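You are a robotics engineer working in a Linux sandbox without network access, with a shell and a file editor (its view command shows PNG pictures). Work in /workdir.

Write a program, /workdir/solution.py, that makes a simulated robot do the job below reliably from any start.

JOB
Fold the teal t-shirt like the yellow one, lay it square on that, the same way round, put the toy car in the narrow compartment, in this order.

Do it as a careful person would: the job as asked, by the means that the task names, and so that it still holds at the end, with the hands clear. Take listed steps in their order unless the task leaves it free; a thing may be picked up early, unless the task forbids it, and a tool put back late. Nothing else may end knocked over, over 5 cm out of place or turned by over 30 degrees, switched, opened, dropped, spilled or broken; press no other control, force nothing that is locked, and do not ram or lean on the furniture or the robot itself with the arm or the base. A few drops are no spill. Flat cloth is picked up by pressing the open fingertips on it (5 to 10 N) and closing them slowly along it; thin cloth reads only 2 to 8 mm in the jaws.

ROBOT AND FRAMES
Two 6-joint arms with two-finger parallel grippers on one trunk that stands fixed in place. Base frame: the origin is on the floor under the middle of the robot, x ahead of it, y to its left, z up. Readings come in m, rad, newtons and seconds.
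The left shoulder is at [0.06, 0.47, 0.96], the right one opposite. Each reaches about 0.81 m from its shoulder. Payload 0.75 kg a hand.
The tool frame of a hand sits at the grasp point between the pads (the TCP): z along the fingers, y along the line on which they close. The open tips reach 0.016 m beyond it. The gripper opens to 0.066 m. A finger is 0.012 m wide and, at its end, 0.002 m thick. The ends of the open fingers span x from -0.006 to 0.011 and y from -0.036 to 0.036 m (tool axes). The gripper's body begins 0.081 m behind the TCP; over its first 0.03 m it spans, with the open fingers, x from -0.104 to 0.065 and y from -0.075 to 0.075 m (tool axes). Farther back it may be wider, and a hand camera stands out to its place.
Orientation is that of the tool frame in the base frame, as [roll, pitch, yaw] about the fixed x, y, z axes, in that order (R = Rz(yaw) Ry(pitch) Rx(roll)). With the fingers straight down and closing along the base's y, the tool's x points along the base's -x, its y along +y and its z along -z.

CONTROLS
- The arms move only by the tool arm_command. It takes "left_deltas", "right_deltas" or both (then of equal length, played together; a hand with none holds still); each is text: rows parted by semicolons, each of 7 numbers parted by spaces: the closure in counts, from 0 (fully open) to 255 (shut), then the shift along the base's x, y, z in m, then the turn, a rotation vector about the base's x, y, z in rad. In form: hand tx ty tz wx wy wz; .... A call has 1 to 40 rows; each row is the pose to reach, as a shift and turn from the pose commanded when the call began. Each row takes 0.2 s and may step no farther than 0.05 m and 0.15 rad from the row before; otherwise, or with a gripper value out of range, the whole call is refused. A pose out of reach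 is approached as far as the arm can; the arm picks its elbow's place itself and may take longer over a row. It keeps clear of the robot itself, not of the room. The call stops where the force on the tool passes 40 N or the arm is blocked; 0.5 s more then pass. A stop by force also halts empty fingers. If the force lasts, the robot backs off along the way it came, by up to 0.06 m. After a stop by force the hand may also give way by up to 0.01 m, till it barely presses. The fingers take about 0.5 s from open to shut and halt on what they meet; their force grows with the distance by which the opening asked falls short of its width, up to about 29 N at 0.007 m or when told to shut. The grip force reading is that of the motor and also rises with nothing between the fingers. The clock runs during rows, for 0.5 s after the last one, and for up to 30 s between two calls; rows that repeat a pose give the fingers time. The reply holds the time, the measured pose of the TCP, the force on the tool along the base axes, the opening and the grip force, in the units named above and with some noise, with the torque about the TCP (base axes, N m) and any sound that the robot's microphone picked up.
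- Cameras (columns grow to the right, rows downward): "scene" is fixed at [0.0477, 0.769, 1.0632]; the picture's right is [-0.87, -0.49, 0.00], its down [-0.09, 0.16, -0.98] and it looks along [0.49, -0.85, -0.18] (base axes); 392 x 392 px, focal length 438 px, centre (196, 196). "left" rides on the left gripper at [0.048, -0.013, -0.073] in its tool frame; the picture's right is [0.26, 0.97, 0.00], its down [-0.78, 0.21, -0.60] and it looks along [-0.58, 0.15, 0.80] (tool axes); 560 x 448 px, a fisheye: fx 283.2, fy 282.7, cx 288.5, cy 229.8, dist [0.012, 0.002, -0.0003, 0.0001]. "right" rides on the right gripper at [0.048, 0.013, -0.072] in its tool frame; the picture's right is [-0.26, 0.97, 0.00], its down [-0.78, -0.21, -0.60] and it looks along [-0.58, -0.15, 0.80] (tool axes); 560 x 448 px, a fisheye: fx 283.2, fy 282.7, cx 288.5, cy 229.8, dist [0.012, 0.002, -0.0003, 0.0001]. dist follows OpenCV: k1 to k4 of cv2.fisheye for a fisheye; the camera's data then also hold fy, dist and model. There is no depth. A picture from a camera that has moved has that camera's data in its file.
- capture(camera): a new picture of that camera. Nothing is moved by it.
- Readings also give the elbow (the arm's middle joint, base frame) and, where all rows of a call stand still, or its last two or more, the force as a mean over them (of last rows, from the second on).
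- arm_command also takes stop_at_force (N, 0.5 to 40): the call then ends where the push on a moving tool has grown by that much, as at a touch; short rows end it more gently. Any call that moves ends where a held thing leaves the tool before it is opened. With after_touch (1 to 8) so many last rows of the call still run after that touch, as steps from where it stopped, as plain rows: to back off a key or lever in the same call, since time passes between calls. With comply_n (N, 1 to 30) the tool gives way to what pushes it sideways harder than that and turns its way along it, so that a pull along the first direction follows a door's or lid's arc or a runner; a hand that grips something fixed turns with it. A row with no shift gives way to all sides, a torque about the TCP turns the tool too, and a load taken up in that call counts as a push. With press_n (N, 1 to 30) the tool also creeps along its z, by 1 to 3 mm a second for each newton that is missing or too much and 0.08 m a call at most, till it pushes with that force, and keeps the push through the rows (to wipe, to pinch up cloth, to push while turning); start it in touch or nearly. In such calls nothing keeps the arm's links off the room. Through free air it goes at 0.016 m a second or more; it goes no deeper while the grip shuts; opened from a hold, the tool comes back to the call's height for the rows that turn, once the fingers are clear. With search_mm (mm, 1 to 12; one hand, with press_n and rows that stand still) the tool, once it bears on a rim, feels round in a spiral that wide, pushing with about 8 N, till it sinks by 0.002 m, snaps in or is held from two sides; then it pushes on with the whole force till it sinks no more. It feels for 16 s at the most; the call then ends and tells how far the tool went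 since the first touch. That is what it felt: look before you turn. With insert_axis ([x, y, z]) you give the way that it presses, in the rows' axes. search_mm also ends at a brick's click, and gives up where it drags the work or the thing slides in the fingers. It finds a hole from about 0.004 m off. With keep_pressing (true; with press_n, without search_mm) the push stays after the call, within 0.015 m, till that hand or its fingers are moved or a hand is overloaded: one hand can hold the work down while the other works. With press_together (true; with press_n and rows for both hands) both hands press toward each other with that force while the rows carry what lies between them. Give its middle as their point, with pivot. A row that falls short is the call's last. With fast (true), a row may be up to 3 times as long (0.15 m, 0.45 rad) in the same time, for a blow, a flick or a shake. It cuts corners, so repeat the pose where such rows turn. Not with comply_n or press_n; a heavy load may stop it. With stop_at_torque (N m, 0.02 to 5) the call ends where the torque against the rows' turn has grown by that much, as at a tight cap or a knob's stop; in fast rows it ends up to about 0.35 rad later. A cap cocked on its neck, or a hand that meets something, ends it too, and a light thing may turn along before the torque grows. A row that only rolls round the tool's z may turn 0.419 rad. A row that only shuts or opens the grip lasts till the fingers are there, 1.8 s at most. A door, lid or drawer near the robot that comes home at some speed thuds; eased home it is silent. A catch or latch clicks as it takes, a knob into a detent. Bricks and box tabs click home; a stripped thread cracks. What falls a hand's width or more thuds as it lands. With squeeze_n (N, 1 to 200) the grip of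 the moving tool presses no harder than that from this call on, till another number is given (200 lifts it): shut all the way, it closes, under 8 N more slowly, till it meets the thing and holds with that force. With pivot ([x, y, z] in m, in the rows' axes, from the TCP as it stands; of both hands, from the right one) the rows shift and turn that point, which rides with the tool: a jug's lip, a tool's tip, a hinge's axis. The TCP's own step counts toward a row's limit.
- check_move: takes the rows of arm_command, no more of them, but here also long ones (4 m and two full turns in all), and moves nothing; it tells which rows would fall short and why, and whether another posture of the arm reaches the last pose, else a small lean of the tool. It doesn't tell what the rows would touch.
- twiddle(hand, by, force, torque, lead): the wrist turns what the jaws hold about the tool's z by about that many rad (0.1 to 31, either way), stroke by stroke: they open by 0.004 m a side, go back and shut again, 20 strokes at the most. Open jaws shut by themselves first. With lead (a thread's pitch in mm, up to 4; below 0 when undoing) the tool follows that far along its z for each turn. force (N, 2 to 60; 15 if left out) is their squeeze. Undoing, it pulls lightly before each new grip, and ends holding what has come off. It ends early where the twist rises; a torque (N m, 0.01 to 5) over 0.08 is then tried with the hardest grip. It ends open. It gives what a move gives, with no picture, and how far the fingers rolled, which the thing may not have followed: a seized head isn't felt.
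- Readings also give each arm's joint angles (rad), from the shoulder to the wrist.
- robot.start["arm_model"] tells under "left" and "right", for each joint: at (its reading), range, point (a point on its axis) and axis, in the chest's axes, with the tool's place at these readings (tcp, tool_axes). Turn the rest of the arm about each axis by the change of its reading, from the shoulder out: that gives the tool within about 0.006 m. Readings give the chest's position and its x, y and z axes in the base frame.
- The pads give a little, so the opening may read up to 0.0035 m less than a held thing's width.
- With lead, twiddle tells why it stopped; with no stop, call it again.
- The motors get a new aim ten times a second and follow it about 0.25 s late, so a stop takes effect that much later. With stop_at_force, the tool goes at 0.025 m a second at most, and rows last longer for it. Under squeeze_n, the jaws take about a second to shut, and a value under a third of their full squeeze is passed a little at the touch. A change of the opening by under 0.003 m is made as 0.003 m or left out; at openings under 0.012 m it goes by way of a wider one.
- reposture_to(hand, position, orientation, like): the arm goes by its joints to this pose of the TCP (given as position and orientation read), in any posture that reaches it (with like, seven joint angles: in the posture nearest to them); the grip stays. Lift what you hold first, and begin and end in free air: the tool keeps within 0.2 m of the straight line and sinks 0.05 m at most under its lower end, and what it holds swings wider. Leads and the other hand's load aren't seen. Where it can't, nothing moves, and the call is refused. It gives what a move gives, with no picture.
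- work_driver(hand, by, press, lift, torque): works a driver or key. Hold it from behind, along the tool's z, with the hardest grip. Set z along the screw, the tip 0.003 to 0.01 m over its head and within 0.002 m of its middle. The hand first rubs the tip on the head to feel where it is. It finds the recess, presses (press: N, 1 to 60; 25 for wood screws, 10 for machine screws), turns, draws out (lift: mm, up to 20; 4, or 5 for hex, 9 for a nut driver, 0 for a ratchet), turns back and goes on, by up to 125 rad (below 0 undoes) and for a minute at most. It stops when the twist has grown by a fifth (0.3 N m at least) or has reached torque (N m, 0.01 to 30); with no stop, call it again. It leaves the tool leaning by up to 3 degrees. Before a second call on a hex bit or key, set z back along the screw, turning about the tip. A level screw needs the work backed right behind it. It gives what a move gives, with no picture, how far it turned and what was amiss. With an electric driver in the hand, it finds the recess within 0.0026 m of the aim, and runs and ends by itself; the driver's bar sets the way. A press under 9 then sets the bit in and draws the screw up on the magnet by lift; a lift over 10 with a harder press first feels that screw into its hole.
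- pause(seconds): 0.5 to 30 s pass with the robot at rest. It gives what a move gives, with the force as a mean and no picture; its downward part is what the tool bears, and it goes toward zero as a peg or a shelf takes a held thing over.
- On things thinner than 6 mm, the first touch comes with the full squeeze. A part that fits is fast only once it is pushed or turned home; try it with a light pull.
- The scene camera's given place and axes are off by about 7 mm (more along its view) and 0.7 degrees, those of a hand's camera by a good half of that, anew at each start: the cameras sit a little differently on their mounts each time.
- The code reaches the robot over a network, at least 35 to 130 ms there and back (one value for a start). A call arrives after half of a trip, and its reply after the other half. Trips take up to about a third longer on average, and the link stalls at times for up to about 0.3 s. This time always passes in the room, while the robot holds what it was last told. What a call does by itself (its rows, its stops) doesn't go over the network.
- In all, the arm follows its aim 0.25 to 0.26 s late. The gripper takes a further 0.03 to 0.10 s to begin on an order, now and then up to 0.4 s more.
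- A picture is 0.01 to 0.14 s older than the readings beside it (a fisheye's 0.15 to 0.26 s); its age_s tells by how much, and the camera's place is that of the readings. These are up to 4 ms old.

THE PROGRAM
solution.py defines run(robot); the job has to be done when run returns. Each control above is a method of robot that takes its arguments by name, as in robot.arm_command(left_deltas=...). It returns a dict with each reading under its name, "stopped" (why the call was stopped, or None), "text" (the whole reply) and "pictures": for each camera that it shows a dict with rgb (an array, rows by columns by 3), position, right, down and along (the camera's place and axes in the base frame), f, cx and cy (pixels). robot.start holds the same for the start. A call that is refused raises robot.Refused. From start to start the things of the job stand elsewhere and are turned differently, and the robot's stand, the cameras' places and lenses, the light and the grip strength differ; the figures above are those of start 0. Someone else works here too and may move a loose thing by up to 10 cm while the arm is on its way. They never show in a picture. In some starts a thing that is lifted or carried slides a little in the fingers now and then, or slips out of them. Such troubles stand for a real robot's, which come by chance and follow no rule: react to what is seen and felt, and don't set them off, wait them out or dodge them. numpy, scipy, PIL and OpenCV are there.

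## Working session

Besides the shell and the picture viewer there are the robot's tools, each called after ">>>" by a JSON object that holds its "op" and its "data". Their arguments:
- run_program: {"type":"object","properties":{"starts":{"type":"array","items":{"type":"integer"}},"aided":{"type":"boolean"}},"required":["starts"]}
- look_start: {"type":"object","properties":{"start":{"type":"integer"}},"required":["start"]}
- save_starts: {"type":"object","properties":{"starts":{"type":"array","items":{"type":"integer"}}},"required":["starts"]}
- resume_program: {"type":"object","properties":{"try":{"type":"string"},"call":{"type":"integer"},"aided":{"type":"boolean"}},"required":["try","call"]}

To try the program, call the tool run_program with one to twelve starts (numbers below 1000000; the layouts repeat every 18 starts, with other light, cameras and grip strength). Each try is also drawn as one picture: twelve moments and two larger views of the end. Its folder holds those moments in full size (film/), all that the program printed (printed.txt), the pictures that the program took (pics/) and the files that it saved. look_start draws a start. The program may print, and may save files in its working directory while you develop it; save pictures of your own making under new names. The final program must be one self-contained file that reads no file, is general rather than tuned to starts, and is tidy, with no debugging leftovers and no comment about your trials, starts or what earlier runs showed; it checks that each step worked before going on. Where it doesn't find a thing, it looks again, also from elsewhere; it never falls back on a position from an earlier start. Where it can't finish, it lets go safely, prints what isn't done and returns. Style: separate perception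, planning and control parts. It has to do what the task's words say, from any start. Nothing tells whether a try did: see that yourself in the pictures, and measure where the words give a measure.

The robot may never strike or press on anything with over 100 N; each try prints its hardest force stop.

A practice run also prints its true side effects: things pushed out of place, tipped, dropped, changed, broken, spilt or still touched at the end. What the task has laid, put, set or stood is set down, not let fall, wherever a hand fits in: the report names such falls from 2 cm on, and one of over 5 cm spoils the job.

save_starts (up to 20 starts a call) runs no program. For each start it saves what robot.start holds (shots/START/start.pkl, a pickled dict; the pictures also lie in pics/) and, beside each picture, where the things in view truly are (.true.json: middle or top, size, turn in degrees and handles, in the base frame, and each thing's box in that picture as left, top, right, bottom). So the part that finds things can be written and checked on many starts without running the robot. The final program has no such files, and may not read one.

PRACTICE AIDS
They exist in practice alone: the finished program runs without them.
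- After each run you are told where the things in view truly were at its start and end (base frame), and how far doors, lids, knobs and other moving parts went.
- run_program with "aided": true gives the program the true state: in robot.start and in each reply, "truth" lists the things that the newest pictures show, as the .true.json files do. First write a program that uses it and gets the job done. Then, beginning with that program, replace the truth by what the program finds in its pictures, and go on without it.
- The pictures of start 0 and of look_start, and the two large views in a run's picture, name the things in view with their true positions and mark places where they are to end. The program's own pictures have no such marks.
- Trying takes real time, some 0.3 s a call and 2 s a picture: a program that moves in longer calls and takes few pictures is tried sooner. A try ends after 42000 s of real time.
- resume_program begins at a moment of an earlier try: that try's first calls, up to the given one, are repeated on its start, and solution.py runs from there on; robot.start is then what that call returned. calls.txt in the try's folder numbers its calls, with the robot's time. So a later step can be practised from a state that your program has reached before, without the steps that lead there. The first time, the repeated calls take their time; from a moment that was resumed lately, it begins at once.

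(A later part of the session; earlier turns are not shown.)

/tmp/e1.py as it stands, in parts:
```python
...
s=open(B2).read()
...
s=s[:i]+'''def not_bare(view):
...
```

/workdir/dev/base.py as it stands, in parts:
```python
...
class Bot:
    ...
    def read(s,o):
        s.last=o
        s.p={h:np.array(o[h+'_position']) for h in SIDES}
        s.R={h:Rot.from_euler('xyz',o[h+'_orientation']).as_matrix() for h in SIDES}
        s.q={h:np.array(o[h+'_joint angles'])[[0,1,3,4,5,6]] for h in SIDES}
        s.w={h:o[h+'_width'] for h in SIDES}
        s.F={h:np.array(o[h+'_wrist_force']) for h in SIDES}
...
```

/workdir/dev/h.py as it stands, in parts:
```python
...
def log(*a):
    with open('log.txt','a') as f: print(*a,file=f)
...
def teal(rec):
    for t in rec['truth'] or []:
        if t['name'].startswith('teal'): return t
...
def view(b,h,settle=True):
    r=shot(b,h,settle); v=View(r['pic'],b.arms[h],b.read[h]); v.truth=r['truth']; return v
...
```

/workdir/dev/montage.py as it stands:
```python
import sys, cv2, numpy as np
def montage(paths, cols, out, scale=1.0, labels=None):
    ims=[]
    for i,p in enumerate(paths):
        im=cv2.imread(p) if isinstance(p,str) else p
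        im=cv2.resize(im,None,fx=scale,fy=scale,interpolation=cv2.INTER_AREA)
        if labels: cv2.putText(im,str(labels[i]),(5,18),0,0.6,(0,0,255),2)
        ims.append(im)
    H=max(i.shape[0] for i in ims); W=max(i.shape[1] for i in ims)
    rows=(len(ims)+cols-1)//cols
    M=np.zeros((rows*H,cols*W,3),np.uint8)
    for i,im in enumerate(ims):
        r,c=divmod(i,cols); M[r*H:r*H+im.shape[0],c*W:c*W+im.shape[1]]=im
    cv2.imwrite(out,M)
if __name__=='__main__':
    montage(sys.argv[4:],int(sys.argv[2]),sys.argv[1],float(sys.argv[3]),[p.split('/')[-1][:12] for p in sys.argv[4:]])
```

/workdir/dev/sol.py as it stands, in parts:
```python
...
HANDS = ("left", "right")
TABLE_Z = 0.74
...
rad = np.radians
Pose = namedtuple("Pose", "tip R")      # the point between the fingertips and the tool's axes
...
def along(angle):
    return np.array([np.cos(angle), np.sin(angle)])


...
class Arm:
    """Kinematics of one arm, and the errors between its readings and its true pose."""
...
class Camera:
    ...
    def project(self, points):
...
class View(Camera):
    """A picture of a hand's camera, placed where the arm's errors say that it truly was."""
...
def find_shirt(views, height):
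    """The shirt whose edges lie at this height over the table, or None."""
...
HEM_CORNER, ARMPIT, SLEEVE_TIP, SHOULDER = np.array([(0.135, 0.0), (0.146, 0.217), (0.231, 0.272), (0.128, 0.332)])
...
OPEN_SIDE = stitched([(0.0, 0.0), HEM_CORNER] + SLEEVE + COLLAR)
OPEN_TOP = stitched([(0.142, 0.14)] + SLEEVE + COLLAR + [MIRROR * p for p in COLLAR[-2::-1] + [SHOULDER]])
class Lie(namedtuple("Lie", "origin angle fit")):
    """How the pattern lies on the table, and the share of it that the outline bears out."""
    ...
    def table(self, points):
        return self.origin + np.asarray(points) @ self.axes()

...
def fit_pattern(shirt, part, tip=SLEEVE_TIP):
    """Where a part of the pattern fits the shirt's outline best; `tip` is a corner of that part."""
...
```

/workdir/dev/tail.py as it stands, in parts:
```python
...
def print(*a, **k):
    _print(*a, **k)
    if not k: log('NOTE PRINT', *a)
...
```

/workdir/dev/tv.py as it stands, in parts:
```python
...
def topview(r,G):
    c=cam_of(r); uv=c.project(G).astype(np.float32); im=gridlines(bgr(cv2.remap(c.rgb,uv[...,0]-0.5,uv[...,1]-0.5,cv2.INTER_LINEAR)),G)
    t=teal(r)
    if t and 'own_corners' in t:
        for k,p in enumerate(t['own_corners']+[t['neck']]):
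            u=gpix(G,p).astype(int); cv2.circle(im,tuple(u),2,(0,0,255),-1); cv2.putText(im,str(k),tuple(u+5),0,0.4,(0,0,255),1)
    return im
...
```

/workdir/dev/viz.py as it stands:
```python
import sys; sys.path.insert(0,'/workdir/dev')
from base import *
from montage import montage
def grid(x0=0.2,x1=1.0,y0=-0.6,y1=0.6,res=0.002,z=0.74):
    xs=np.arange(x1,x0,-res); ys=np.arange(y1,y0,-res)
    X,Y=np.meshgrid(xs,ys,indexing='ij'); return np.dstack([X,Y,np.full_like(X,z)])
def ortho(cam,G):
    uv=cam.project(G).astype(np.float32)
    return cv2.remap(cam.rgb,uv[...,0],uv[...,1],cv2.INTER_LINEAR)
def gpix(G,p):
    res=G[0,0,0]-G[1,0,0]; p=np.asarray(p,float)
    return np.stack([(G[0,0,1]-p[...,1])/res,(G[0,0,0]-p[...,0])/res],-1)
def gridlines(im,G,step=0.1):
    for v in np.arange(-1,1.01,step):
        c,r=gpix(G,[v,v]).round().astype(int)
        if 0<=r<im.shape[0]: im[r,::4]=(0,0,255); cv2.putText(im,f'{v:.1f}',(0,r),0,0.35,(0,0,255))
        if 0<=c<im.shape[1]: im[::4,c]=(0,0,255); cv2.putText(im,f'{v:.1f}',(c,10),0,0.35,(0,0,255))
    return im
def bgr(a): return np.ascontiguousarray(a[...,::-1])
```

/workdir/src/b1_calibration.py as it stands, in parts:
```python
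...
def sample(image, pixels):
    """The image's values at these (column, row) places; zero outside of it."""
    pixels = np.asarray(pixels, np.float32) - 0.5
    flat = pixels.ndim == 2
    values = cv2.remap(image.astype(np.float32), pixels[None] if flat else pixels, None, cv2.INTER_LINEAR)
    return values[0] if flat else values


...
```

```bash
cd /workdir/dev; cat > t_lies.py <<'EOF'
"""python3 t_lies.py RUN_startS ... : condense each spread step's look into dev/lies/RUN.pkl (two shots a step)"""
from h import *
import re, tv
os.makedirs('lies', exist_ok=True)
for run in sys.argv[1:]:
  for p in sorted(glob.glob(f'/workdir/runs/{run}*')):
    name=os.path.basename(p); L=open(p+'/log.txt').read().split('NOTE STEP '); S=pickle.load(open(p+'/log.pkl','rb')); snap=pickle.load(open(p+'/snaps.pkl','rb'))[-1]; out=[]
    for part in L[1:]:
        if not part.startswith('spread'): continue
        m=[x for x in re.finditer(r'find_shirt n=(\d+) shot=(\d+)',part.split('corner_to_lift')[0])]
        if not m: continue
        last=int(m[-1][2]); first=last-int(m[-1][1])+1
        shut=[(x[1],eval(x[2])) for x in re.finditer(r"SHUT \{'(\w+)': (\(.*\))\}",part)]
        ends=re.findall(r'hanging_ends \((.*), array',part); hang=re.findall(r'shot \d+ right (\[\[.*\]\]) (\[.*\])',part)
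        out.append(dict(ids=(first,last),shots=[S[i] for i in range(first,min(first+2,last+1))],shut=shut,ends=[eval(e) for e in ends],hang=[eval(a)+[eval(b)] for a,b in hang],msg=re.findall(r'PRINT (.*)',part)))
    for k in range(0,len(out),16): pickle.dump((snap,out[k:k+16]),open(f'lies/{name}_{k//16}.pkl','wb'))
    print(name,len(out))
EOF
python3 t_lies.py 055_start58; ls -la lies; cat > t_lies2.py <<'EOF'
"""python3 t_lies2.py cols N name [from to]: gallery of condensed looks"""
from h import *
import tv
from viz import grid,gpix
def load(name):
    out=[]
    for f in sorted(glob.glob(f'/workdir/dev/lies/{name}*.pkl')):
        snap,L=pickle.load(open(f,'rb')); out+=[dict(x,snap=snap,name=os.path.basename(f)[:-6]) for x in L]
    return out
def views_of(x):
    snap=x['snap']; arms={h:Arm(snap['model'][h],np.array(snap['chest'])) for h in HANDS}
    for h in HANDS: arms[h].errors=snap['errors'][h]
    return arms,[View(s['pic'],arms[s['side']],Pose(*s['read'][s['side']])) for s in x['shots']]
if __name__=='__main__':
    N=int(sys.argv[2]); L=load(sys.argv[3]); a,b=(int(v) for v in sys.argv[4:6]) if len(sys.argv)>4 else (0,99); ims=[];lab=[]
    G=grid(0.24,0.76,-0.06,0.46,0.52/N,0.745)
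    for i,x in list(enumerate(L))[a:b]:
        im=tv.topview(x['shots'][0],G)[:N,:N].copy()
        for h,(w,p) in x['shut'][:1]: cv2.circle(im,tuple(int(v) for v in gpix(G,p)),7,(0,255,255),2)
        held=''
        r=[p for h,(w,p) in x['shut'] if h=='right']
        if r and x['hang']: dd=np.linalg.norm(np.array(x['hang'][-1])-r[-1],axis=1); held=f'R{dd.argmin()}({dd.min()*100:.0f})'
        ims.append(im); lab.append(f"{i} {held}")
        print(i,x['name'],x['shut'][:1],x['ends'][-1:],held,[m[18:60] for m in x['msg']], x['hang'] and np.round(np.array(x['hang'][-1])[:,2],2))
    montage(ims,int(sys.argv[1]),'/workdir/dev/t.png',1,lab)
EOF
python3 t_lies2.py 5 320 055_start58 0 20
```

```text
055_start58 56
total 88228
drwxr-xr-x 2 agent agent     4096 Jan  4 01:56 .
drwxr-xr-x 5 agent agent     4096 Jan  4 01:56 ..
-rw-r--r-- 1 agent agent 25603442 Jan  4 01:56 055_start58_0.pkl
-rw-r--r-- 1 agent agent 25604865 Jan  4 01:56 055_start58_1.pkl
-rw-r--r-- 1 agent agent 25603552 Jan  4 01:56 055_start58_2.pkl
-rw-r--r-- 1 agent agent 13518832 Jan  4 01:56 055_start58_3.pkl
0 055_start58 [('left', (0.0053, [0.427, 0.427, 0.742]))] [[[0.495, 0.051, 0.927], [0.503, 0.111, 0.931]]] R1(2) [' the left hand lost its hold'] [1.06 0.91 0.93 1.32 1.13]
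1 055_start58 [('left', (0.0032, [0.441, 0.219, 0.746]))] [[[0.492, 0.087, 1.035]]] R0(1) [' the shirt has not come to lie open on its'] [1.02 1.07 1.21 1.14 1.31]
2 055_start58 [('left', (0.0039, [0.485, 0.188, 0.742]))] [[[0.444, 0.08, 0.965], [0.531, 0.105, 0.973]]] R2(2) [' the shirt has not come to lie open on its'] [1.1  0.96 0.95 1.28 1.12]
3 055_start58 [('left', (0.0032, [0.364, 0.412, 0.742]))] [[[0.549, 0.174, 0.922], [0.434, 0.12, 0.938]]]  [' the right arm does not reach [0.5  0.16 0'] [1.08 0.92 0.93 1.33 1.14]
4 055_start58 [('left', (0.0039, [0.399, 0.179, 0.739]))] [[[0.528, 0.143, 0.935], [0.444, 0.109, 0.939]]]  [' the right arm does not reach [0.54 0.15 0'] [1.08 0.93 0.93 1.33 1.14]
5 055_start58 [('left', (0.0048, [0.572, 0.118, 0.746]))] [[[0.41, 0.17, 0.937]]] R0(2) [' the shirt has not come to lie open on its'] [0.92 0.97 1.18 1.07 1.29]
6 055_start58 [('left', (0.0023, [0.478, 0.385, 0.743]))] [[[0.512, 0.185, 0.886], [0.513, 0.091, 0.898]]]  [' the right arm does not reach [0.47 0.17 0'] [0.88 1.04 1.33 0.9  1.12]
7 055_start58 [('left', (0.0067, [0.408, 0.18, 0.741]))] [[[0.533, 0.124, 0.97], [0.431, 0.092, 0.974]]] R0(1) [' the shirt has not come to lie open on its'] [0.95 1.1  1.34 0.97 1.17]
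8 055_start58 [('left', (0.0051, [0.354, 0.359, 0.742]))] [[[0.46, 0.119, 0.949], [0.467, 0.079, 0.949]]] R0(3) [' the shirt has not come to lie open on its'] [0.93 1.08 1.34 0.94 1.17]
9 055_start58 [('left', (0.0037, [0.359, 0.378, 0.742]))] [[[0.457, 0.084, 0.939]]] R0(3) [' the shirt has not come to lie open on its'] [0.92 1.09 1.34 0.94 1.18]
10 055_start58 [('left', (0.003, [0.538, 0.024, 0.746]))] [[[0.48, 0.181, 0.905]]]  [' the right arm does not reach [0.43 0.16 0'] [1.14 1.13 0.9  1.34 1.11]
11 055_start58 [('left', (0.0028, [0.391, 0.199, 0.74]))] [[[0.473, 0.151, 0.928], [0.489, 0.088, 0.952]]] R1(3) [' the shirt has not come to lie open on its'] [1.07 0.91 0.95 1.34 1.15]
12 055_start58 [('left', (0.0023, [0.62, 0.071, 0.749]))] [[[0.467, 0.179, 0.9], [0.463, 0.086, 0.9]]]  [' the right arm does not reach [0.42 0.16 0'] [0.88 1.03 1.33 0.89 1.11]
13 055_start58 [('left', (0.0057, [0.355, 0.223, 0.74]))] [[[0.452, 0.129, 0.926], [0.536, 0.165, 0.93], [0.532, 0.087, 0.942], [0.466, 0.074, 0.95]]]  [' the right arm does not reach [0.52 0.16 0'] [0.91 1.05 1.35 0.94 1.16]
14 055_start58 [('left', (0.003, [0.557, 0.135, 0.749]))] [[[0.493, 0.038, 1.095]]]  [' the shirt does not fall open'] [1.1  1.15 1.15 1.14 1.2 ]
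15 055_start58 [('left', (0.0046, [0.497, 0.216, 0.742]))] [[[0.419, 0.119, 0.903], [0.508, 0.17, 0.903]]]  [' the right arm does not reach [0.49 0.16 0'] [0.89 1.03 1.34 0.91 1.12]
16 055_start58 [('left', (0.0039, [0.499, 0.177, 0.742]))] [[[0.514, 0.054, 1.006], [0.513, 0.139, 1.026]]] R2(3) [' the shirt has not come to lie open on its'] [1.15 1.01 1.   1.32 1.16]
17 055_start58 [('left', (0.0041, [0.515, 0.316, 0.742]))] [[[0.429, 0.098, 0.904]]] R2(5) [" the shirt's hanging end was not caught"] [1.35 1.09 0.89 1.06 0.95]
18 055_start58 [('left', (0.0051, [0.436, 0.213, 0.742]))] [[[0.471, 0.109, 0.953]]] R1(6) [' the shirt has not come to lie open on its'] [0.98 0.99 1.16 1.13 1.32]
19 055_start58 [('left', (0.0025, [0.357, 0.365, 0.74]))] [[[0.474, 0.086, 0.985]]] R1(6) [' the shirt has not come to lie open on its'] [1.01 1.04 1.21 1.16 1.34]
```

View /workdir/dev/t.png

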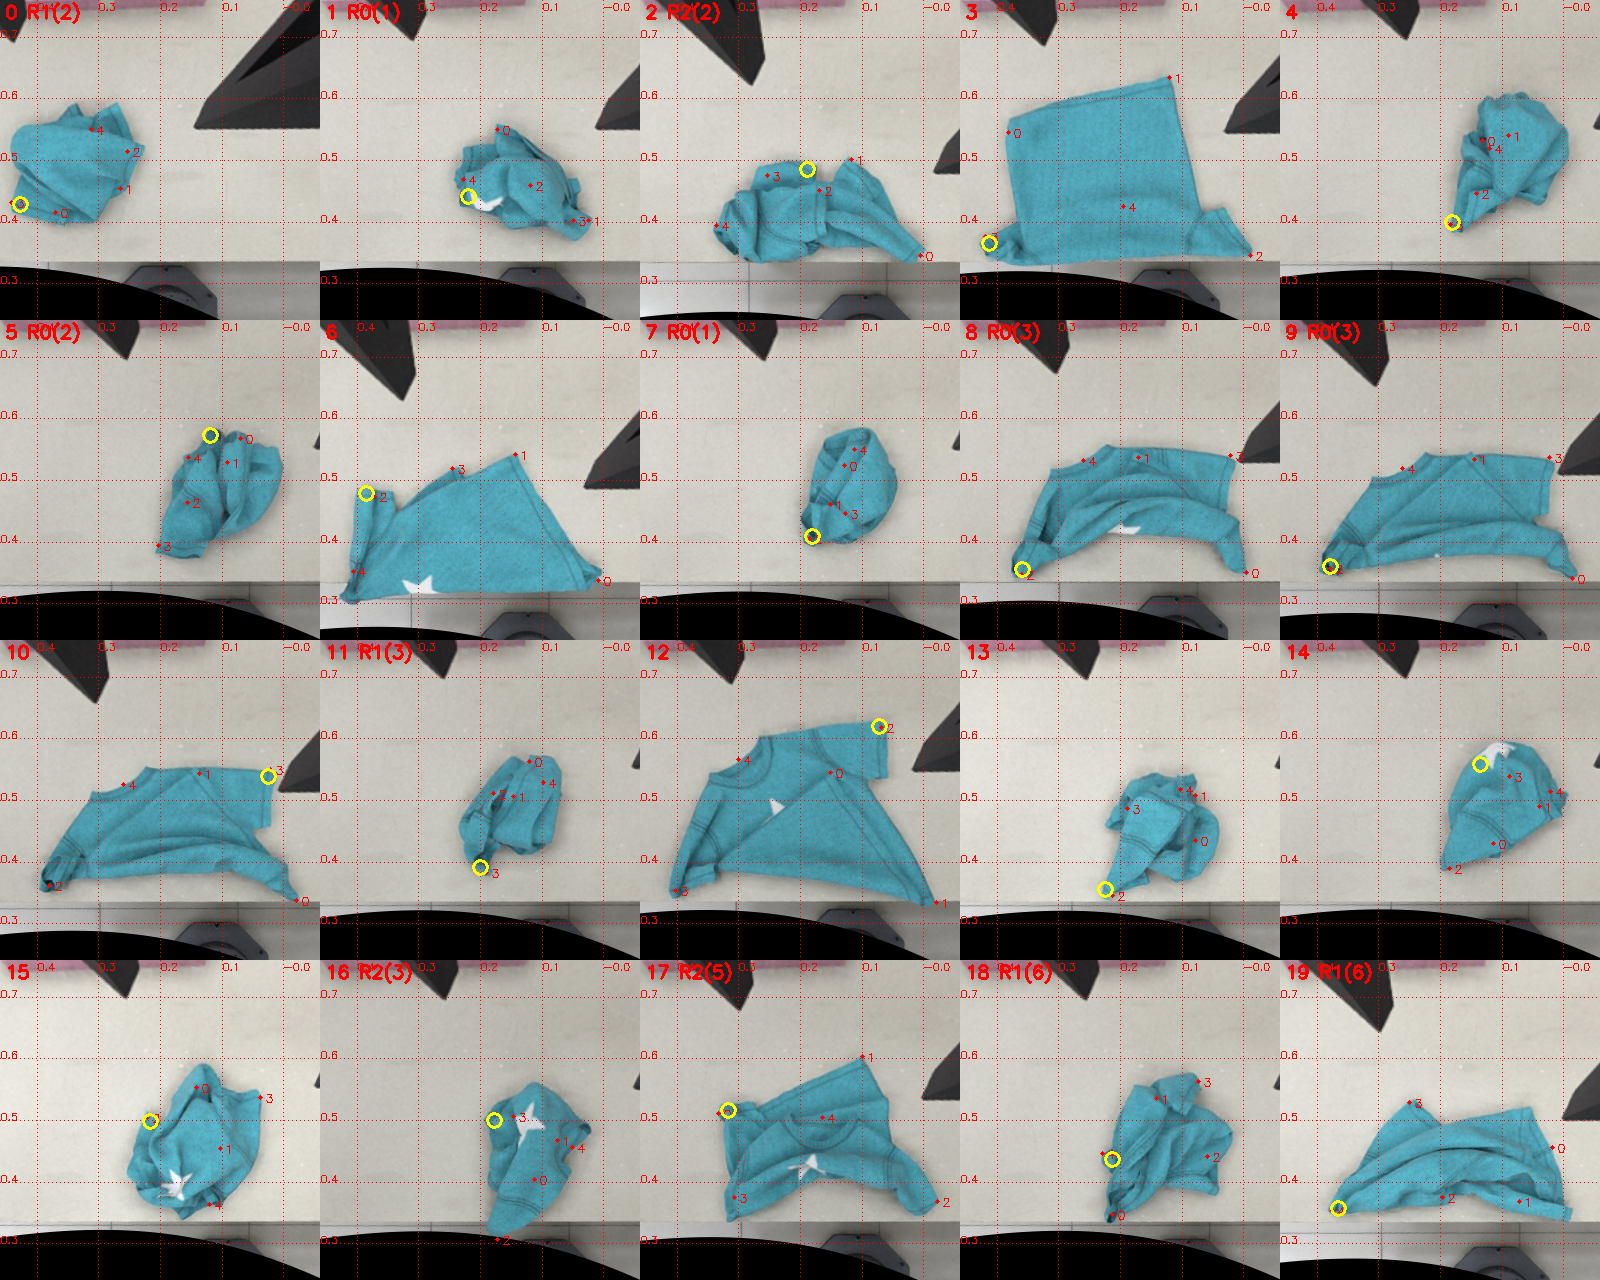

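```bash
cd /workdir/dev; ls ../runs | sed 's/_start.*//' | uniq -c | tail -22; du -sh ../runs; df -h /workdir | tail -1; for r in ../runs/05[0-5]*; do ls $r/log.pkl 2>/dev/null; done | wc -l
```

```text
      1 034
      1 035
      1 036
      1 037
      1 038
      1 039
      1 040
      1 041
      1 042
      1 043
      1 044
      1 045
      1 046
      2 047
      2 048
      2 049
      2 050
      4 051
      8 052
     12 053
      1 054
     12 055
2.5G	../runs
/dev/vda        252G  4.1G   78G   6% /
23
```

```bash
cd /workdir/dev; cat > t_neck.py <<'EOF'
"""collect collar examples: (label, run, shots, lie) for lay_out looks (front) and fold_side looks (back)"""
from h import *
import re
out=[]
for p in sorted(glob.glob('/workdir/runs/0[45]*/log.pkl')):
    p=os.path.dirname(p)
    if not os.path.exists(p+'/snaps.pkl') or not os.path.exists(p+'/log.txt'): continue
    L=open(p+'/log.txt').read().split('NOTE STEP '); S=None; snap=pickle.load(open(p+'/snaps.pkl','rb'))[-1]
    snap={k:snap[k] for k in ('model','chest','errors')}
    for part in L[1:]:
        kind=part.split()[0]
        if kind=='spread' and 'hanging_ends' in part: part=part.split('hanging_ends')[-1]
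        elif kind!='fold_side': continue
        m=re.search(r'find_shirt n=1 shot=(\d+)',part)
        if not m: continue
        S=S or pickle.load(open(p+'/log.pkl','rb')); s=S[int(m[1])]
        arms={h:Arm(snap['model'][h],np.array(snap['chest'])) for h in HANDS}
        for h in HANDS: arms[h].errors=snap['errors'][h]
        v=View(s['pic'],arms[s['side']],Pose(*s['read'][s['side']])); sh=find_shirt([v],0.004)
        if sh is None: continue
        lie=fit_pattern(sh,OPEN_TOP if kind=='spread' else OPEN_SIDE)
        if lie.fit<0.78: continue
        t=teal(s); front=None
        if t and 'own_corners' in t:
            c=np.array(t['own_corners'])[:,:2]; k=np.linalg.norm(c-lie.table(SLEEVE_TIP),axis=1); front={2:'F',3:'B'}.get(int(k.argmin()),'X') if k.min()<0.03 else 'X'
        s=dict(s,pic=dict(s['pic'],rgb=cv2.imencode('.png',s['pic']['rgb'])[1]))
        out.append(dict(run=os.path.basename(p),id=int(m[1]),kind=kind,face=front,snap=snap,shot=s,lie=tuple(lie))); print(out[-1]['run'],m[1],kind,front,round(lie.fit,2),flush=True)
for k in range(0,len(out),50): pickle.dump(out[k:k+50],open(f'necks{k//50}.pkl','wb'))
EOF
time python3 t_neck.py | awk '{printf "%s:%s:%s:%s  ", $1,$2,$4,$5}'; ls -la necks*
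```

```text
047_start3:22:F:0.98  048_start0:22:F:1.0  049_start11:20:F:1.0  049_start11:21:X:0.91  052_start19:20:F:1.0  052_start19:21:X:0.84  052_start28:27:F:1.0  052_start28:28:B:0.96  052_start6:20:F:0.99  052_start6:21:B:1.0  053_start38:20:F:1.0  053_start38:21:B:0.94  053_start39:20:F:0.99  053_start39:21:B:1.0  053_start40:20:F:1.0  053_start40:21:B:0.93  053_start43:20:F:1.0  053_start43:21:B:0.87  053_start44:27:F:1.0  053_start44:28:B:0.98  053_start45:20:F:1.0  053_start45:21:B:0.97  053_start51:27:F:0.97  053_start51:28:B:0.88  055_start56:20:F:1.0  055_start56:21:B:0.99  055_start58:20:F:1.0  055_start58:70:B:0.85  055_start58:79:B:0.9  055_start58:90:B:0.9  055_start58:103:F:1.0  055_start58:228:B:0.89  055_start58:518:B:0.96  055_start58:527:X:0.86  055_start60:22:F:1.0  055_start60:23:B:1.0  055_start61:20:F:1.0  055_start61:21:B:1.0  055_start63:20:F:1.0  055_start63:21:B:1.0  055_start64:27:F:1.0  055_start64:28:B:1.0  055_start65:20:F:1.0  055_start65:21:B:0.99  055_start67:27:F:0.98  055_start67:28:B:0.95  055_start68:20:F:1.0  055_start68:21:B:1.0  055_start69:27:F:1.0  055_start69:28:B:1.0  055_start70:29:F:1.0  055_start70:30:B:1.0  055_start71:20:F:0.95  055_start71:21:B:1.0  -rw-r--r-- 1 agent agent 16888218 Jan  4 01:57 necks0.pkl
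-rw-r--r-- 1 agent agent  1407111 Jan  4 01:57 necks1.pkl
real	0m15.783s
user	0m14.665s
sys	0m1.232s
```

```bash
cd /workdir/dev; cat > t_neck2.py <<'EOF'
from h import *
def necks():
    for f in sorted(glob.glob('/workdir/dev/necks*.pkl')):
        for x in pickle.load(open(f,'rb')):
            if x['face']=='X': continue
            snap,s=x['snap'],x['shot']; a=Arm(snap['model'][s['side']],np.array(snap['chest'])); a.errors=snap['errors'][s['side']]
            yield x,View(dict(s['pic'],rgb=cv2.imdecode(s['pic']['rgb'],1)),a,Pose(*s['read'][s['side']])),Lie(*x['lie'])
if __name__=='__main__':
    ims=[];lab=[]
    for x,v,lie in sorted(necks(),key=lambda e:e[0]['face']):
        g=np.stack(np.meshgrid(np.arange(-0.08,0.08,0.001),np.arange(0.40,0.24,-0.001)),-1); P=lie.table(g); P=np.dstack([P,np.full(P.shape[:2],TABLE_Z+0.004)])
        uv=v.project(P).astype(np.float32); im=cv2.remap(v.rgb,uv[...,0]-0.5,uv[...,1]-0.5,cv2.INTER_CUBIC)[...,1].astype(float); m=np.median(im[50:90,30:130])
        ims.append(np.dstack([np.clip(128+500*np.log((im+1)/m),0,255).astype(np.uint8)]*3)); lab.append(x['face']+x['run'][9:])
    montage(ims,10,'/workdir/dev/t.png',1,lab)
EOF
python3 t_neck2.py
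```

```text
(no output)
```

View /workdir/dev/t.png

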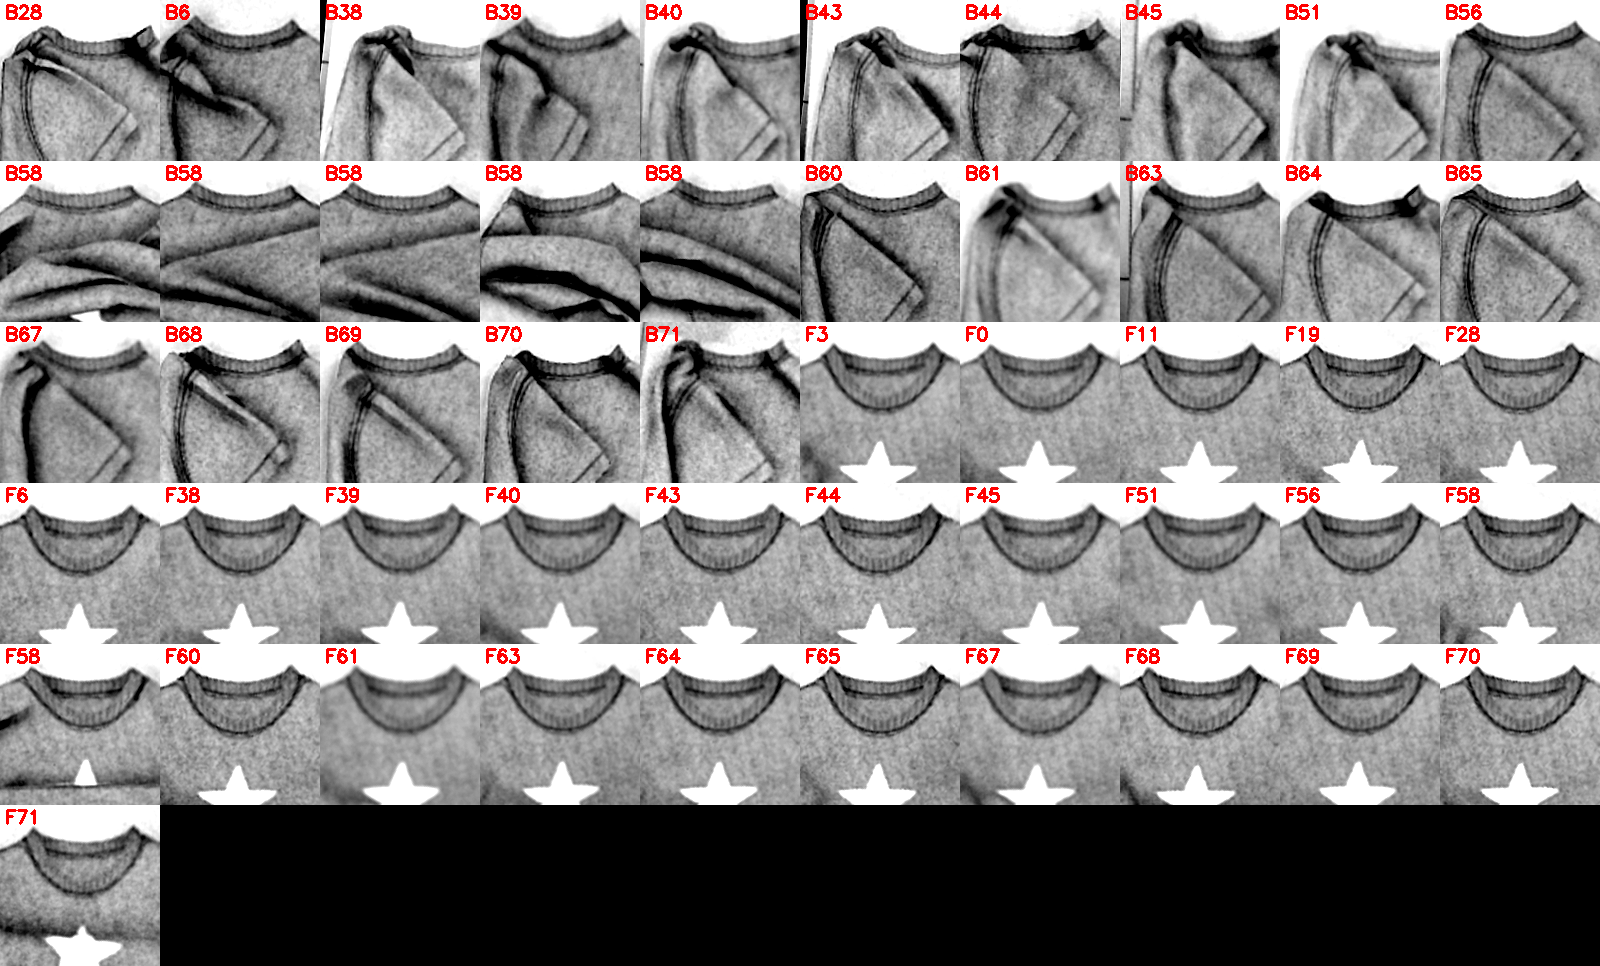

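```bash
cd /workdir/dev; cat ed.py; grep -n "def sample" -A8 ../src/b1_calibration.py; cat > t_neck3.py <<'EOF'
from t_neck2 import *
def neckline(view, lie, z=TABLE_Z+0.004):
    light = np.log(cv2.GaussianBlur(view.rgb[..., 1].astype(np.float32), (0, 0), 0.7) + 4)
    spokes = along(rad(np.arange(-150, -29, 2.5))).T
    darkness = []
    for shift in itertools.product(np.arange(-0.006, 0.0061, 0.001), repeat=2):
        arcs = lie.table(np.add((0, 0.367), shift) + np.multiply.outer(0.055 + np.array([-0.005, 0, 0.005]), spokes))
        inner, seam, outer = sample(light, view.project(np.insert(arcs, 2, z, axis=2))).reshape(3, 7, 7).mean(2)
        darkness.append(np.sort(np.minimum(inner, outer) - seam)[1])
    return max(darkness)
for x,v,lie in sorted(necks(),key=lambda e:e[0]['face']): print(x['face']+x['run'][9:],f'{neckline(v,lie):.3f}',end='  ')
EOF
python3 t_neck3.py
```

```text
def sub(f,a,b,n=1):
    s=open(f).read(); assert s.count(a)>=1,(f,a); open(f,'w').write(s.replace(a,b) if n==0 else s.replace(a,b,n))
def between(f,a,b,new):
    s=open(f).read(); i=s.index(a); j=s.index(b,i) if b else len(s); open(f,'w').write(s[:i]+new+s[j:])
A,B1,B2,B3,C,D,E=('/workdir/src/'+n+'.py' for n in ('a_geometry','b1_calibration','b2_things','b3_shirt','c_planning','d_control','e_task')); T='/workdir/dev/tail.py'
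46:def sample(image, pixels):
47-    """The image's values at these (column, row) places; zero outside of it."""
48-    pixels = np.asarray(pixels, np.float32) - 0.5
49-    flat = pixels.ndim == 2
50-    values = cv2.remap(image.astype(np.float32), pixels[None] if flat else pixels, None, cv2.INTER_LINEAR)
51-    return values[0] if flat else values
52-
53-
54-def edge_points(view):
B28 -0.013  B6 -0.013  B38 -0.009  B39 -0.032  B40 -0.013  B43 -0.016  B44 -0.010  B45 -0.008  B51 -0.019  B56 -0.004  B58 -0.031  B58 -0.022  B58 -0.026  B58 -0.012  B58 -0.019  B60 -0.024  B61 -0.010  B63 -0.011  B64 -0.008  B65 -0.012  B67 -0.010  B68 -0.003  B69 -0.006  B70 -0.018  B71 0.000  F3 0.090  F0 0.084  F11 0.087  F19 0.097  F28 0.089  F6 0.086  F38 0.092  F39 0.075  F40 0.068  F43 0.094  F44 0.086  F45 0.073  F51 0.080  F56 0.094  F58 0.069  F58 0.052  F60 0.095  F61 0.056  F63 0.083  F64 0.084  F65 0.099  F67 0.064  F68 0.117  F69 0.089  F70 0.090  F71 0.088  
```

```bash
cd /workdir/dev; python3 t_lies2.py 6 266 055_start58 20 56 | cut -c1-260
```

```text
20 055_start58 [('left', (0.0035, [0.358, 0.343, 0.74]))] [[[0.481, 0.07, 0.967]]] R0(7) [' the shirt has not come to lie open on its'] [0.99 1.03 1.18 1.15 1.34]
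21 055_start58 [('left', (0.0035, [0.363, 0.352, 0.74]))] [[[0.481, 0.071, 0.979]]] R0(7) [' the shirt has not come to lie open on its'] [1.01 1.04 1.2  1.17 1.34]
22 055_start58 [('left', (0.0051, [0.364, 0.349, 0.74]))] [[[0.494, 0.072, 0.986]]] R0(6) [' the shirt has not come to lie open on its'] [1.01 1.04 1.21 1.16 1.35]
23 055_start58 [('left', (0.0046, [0.348, 0.004, 0.739]))] [[[0.456, 0.156, 0.93]]] R4(4) [' the shirt has not come to lie open on its'] [1.27 1.25 0.98 1.01 0.93]
24 055_start58 [('left', (0.0074, [0.472, 0.31, 0.742]))] [[[0.497, 0.114, 0.965]]] R2(5) [' the shirt has not come to lie open on its'] [1.27 1.16 0.95 1.03 0.98]
25 055_start58 [('left', (0.0044, [0.607, 0.099, 0.748]))] [[[0.503, 0.164, 0.891], [0.414, 0.12, 0.911]]]  [' the right arm does not reach [0.46 0.15 0'] [0.88 1.02 1.33 0.9  1.12]
26 055_start58 [('left', (0.0083, [0.378, 0.208, 0.742]))] [[[0.484, 0.108, 0.981]]] R0(2) [' the shirt has not come to lie open on its'] [0.96 1.11 1.31 0.97 1.19]
27 055_start58 [('left', (0.0046, [0.599, 0.083, 0.746]))] [[[0.456, 0.195, 0.895], [0.469, 0.092, 0.899]]]  [' the right arm does not reach [0.41 0.18 0'] [1.03 0.88 0.89 1.34 1.1 ]
28 055_start58 [('left', (0.0039, [0.419, 0.269, 0.741]))] [[[0.45, 0.078, 0.945], [0.506, 0.092, 0.949]]] R2(2) [' the shirt has not come to lie open on its'] [1.08 0.94 0.94 1.33 1.14]
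29 055_start58 [('left', (0.0035, [0.354, 0.372, 0.74]))] [[[0.458, 0.056, 0.942], [0.505, 0.099, 0.95]]] R2(3) [' the shirt has not come to lie open on its'] [1.08 0.93 0.94 1.33 1.14]
30 055_start58 [('left', (0.0035, [0.355, 0.372, 0.741]))] [[[0.46, 0.038, 0.956], [0.534, 0.091, 0.956], [0.529, 0.042, 0.96], [0.454, 0.077, 0.964]]] R2(2) [' the shirt has not come to lie open on its'] [1.09 0.94 0.95 1.33 1.15]
31 055_start58 [('left', (0.0046, [0.353, 0.366, 0.74]))] [[[0.472, 0.043, 0.949], [0.525, 0.061, 0.953]]] R2(2) [' the shirt has not come to lie open on its'] [1.09 0.94 0.94 1.33 1.15]
32 055_start58 [('left', (0.0053, [0.352, 0.377, 0.74]))] [[[0.479, 0.058, 0.955]]] R2(3) [' the shirt has not come to lie open on its'] [1.1  0.94 0.94 1.33 1.15]
33 055_start58 [('left', (0.0048, [0.354, 0.365, 0.74]))] [[[0.464, 0.053, 0.948], [0.523, 0.062, 0.956]]] R2(3) [' the shirt has not come to lie open on its'] [1.09 0.94 0.94 1.33 1.15]
34 055_start58 [('left', (0.0035, [0.353, 0.37, 0.74]))] [[[0.471, 0.059, 0.958], [0.536, 0.069, 0.962]]] R2(3) [' the shirt has not come to lie open on its'] [1.1  0.95 0.95 1.34 1.16]
35 055_start58 [('left', (0.0035, [0.353, 0.366, 0.74]))] [[[0.469, 0.055, 0.956], [0.53, 0.062, 0.96]]] R2(3) [' the shirt has not come to lie open on its'] [1.1  0.95 0.95 1.33 1.16]
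36 055_start58 [('left', (0.0035, [0.353, 0.366, 0.74]))] [[[0.464, 0.06, 0.956], [0.538, 0.074, 0.964]]] R2(3) [' the shirt has not come to lie open on its'] [1.1  0.95 0.95 1.33 1.16]
37 055_start58 [('left', (0.0074, [0.355, 0.361, 0.74]))] [[[0.476, 0.062, 0.957], [0.54, 0.074, 0.965]]] R2(3) [' the shirt has not come to lie open on its'] [1.1  0.95 0.95 1.33 1.16]
38 055_start58 [('left', (0.0046, [0.354, 0.363, 0.74]))] [[[0.476, 0.062, 0.952], [0.536, 0.072, 0.956]]] R2(3) [' the shirt has not come to lie open on its'] [1.1  0.94 0.94 1.33 1.15]
39 055_start58 [('left', (0.0055, [0.353, 0.368, 0.74]))] [[[0.467, 0.058, 0.958], [0.536, 0.067, 0.966]]] R2(3) [' the shirt has not come to lie open on its'] [1.1  0.95 0.95 1.33 1.16]
40 055_start58 [('left', (0.0037, [0.349, 0.363, 0.74]))] [[[0.474, 0.057, 0.954], [0.538, 0.066, 0.962]]] R2(3) [' the shirt has not come to lie open on its'] [1.1  0.94 0.94 1.33 1.15]
41 055_start58 [('left', (0.0037, [0.353, 0.363, 0.74]))] [[[0.474, 0.057, 0.958], [0.537, 0.066, 0.966]]] R2(3) [' the shirt has not come to lie open on its'] [1.1  0.95 0.95 1.34 1.16]
42 055_start58 [('left', (0.0037, [0.355, 0.365, 0.74]))] [[[0.478, 0.066, 0.957], [0.534, 0.078, 0.965]]] R2(3) [' the shirt has not come to lie open on its'] [1.11 0.95 0.95 1.33 1.16]
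43 055_start58 [('left', (0.0076, [0.351, 0.364, 0.74]))] [[[0.483, 0.048, 0.957], [0.538, 0.072, 0.965]]] R2(3) [' the shirt has not come to lie open on its'] [1.1  0.95 0.95 1.33 1.16]
44 055_start58 [('left', (0.0046, [0.354, 0.364, 0.741]))] [[[0.461, 0.057, 0.941], [0.529, 0.069, 0.949]]] R2(3) [' the shirt has not come to lie open on its'] [1.09 0.93 0.93 1.33 1.14]
45 055_start58 [('left', (0.0051, [0.353, 0.379, 0.74]))] [[[0.464, 0.06, 0.943], [0.541, 0.074, 0.951]]] R2(3) [' the shirt has not come to lie open on its'] [1.09 0.94 0.94 1.34 1.15]
46 055_start58 [('left', (0.0039, [0.353, 0.38, 0.74]))] [[[0.463, 0.06, 0.949], [0.535, 0.073, 0.953]]] R2(3) [' the shirt has not come to lie open on its'] [1.09 0.94 0.94 1.34 1.15]
47 055_start58 [('left', (0.0071, [0.357, 0.369, 0.74]))] [[[0.459, 0.048, 0.942], [0.543, 0.085, 0.946]]] R2(3) [' the shirt has not come to lie open on its'] [1.08 0.93 0.94 1.34 1.14]
48 055_start58 [('left', (0.0048, [0.35, 0.384, 0.74]))] [[[0.472, 0.064, 0.951], [0.537, 0.08, 0.955]]] R2(4) [' the shirt has not come to lie open on its'] [1.09 0.94 0.94 1.34 1.15]
49 055_start58 [('left', (0.0057, [0.354, 0.369, 0.74]))] [[[0.475, 0.065, 0.951], [0.543, 0.08, 0.955]]] R1(3) [' the shirt has not come to lie open on its'] [1.09 0.94 0.94 1.33 1.15]
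50 055_start58 [('left', (0.0055, [0.348, 0.343, 0.74]))] [[[0.498, 0.052, 0.965]]] R2(4) [' the shirt has not come to lie open on its'] [1.1  0.95 0.95 1.34 1.16]
51 055_start58 [('left', (0.0035, [0.378, -0.024, 0.74]))] [[[0.48, 0.193, 0.894], [0.489, 0.121, 0.894]]]  [' the right arm does not reach [0.43 0.18 0'] [0.88 1.03 1.35 0.9  1.13]
52 055_start58 [('left', (0.0, [0.538, 0.168, 0.74]))] []  [' the left hand lost its hold'] []
53 055_start58 [('left', (0.0071, [0.371, 0.205, 0.743]))] [[[0.52, 0.09, 0.931], [0.5, 0.172, 0.947]]] R0(1) [' the shirt has not come to lie open on its'] [0.92 1.05 1.33 0.95 1.17]
54 055_start58 [('left', (0.003, [0.56, 0.1, 0.744]))] [[[0.432, 0.102, 0.906], [0.485, 0.136, 0.91]]] R1(3) [' the shirt has not come to lie open on its'] [1.05 0.89 0.9  1.35 1.11]
55 055_start58 [('left', (0.0032, [0.526, 0.278, 0.742]))] [[[0.476, 0.119, 0.939]]] R0(1) [' the teal shirt is not seen'] [0.93 0.97 1.17 1.07 1.31]
```

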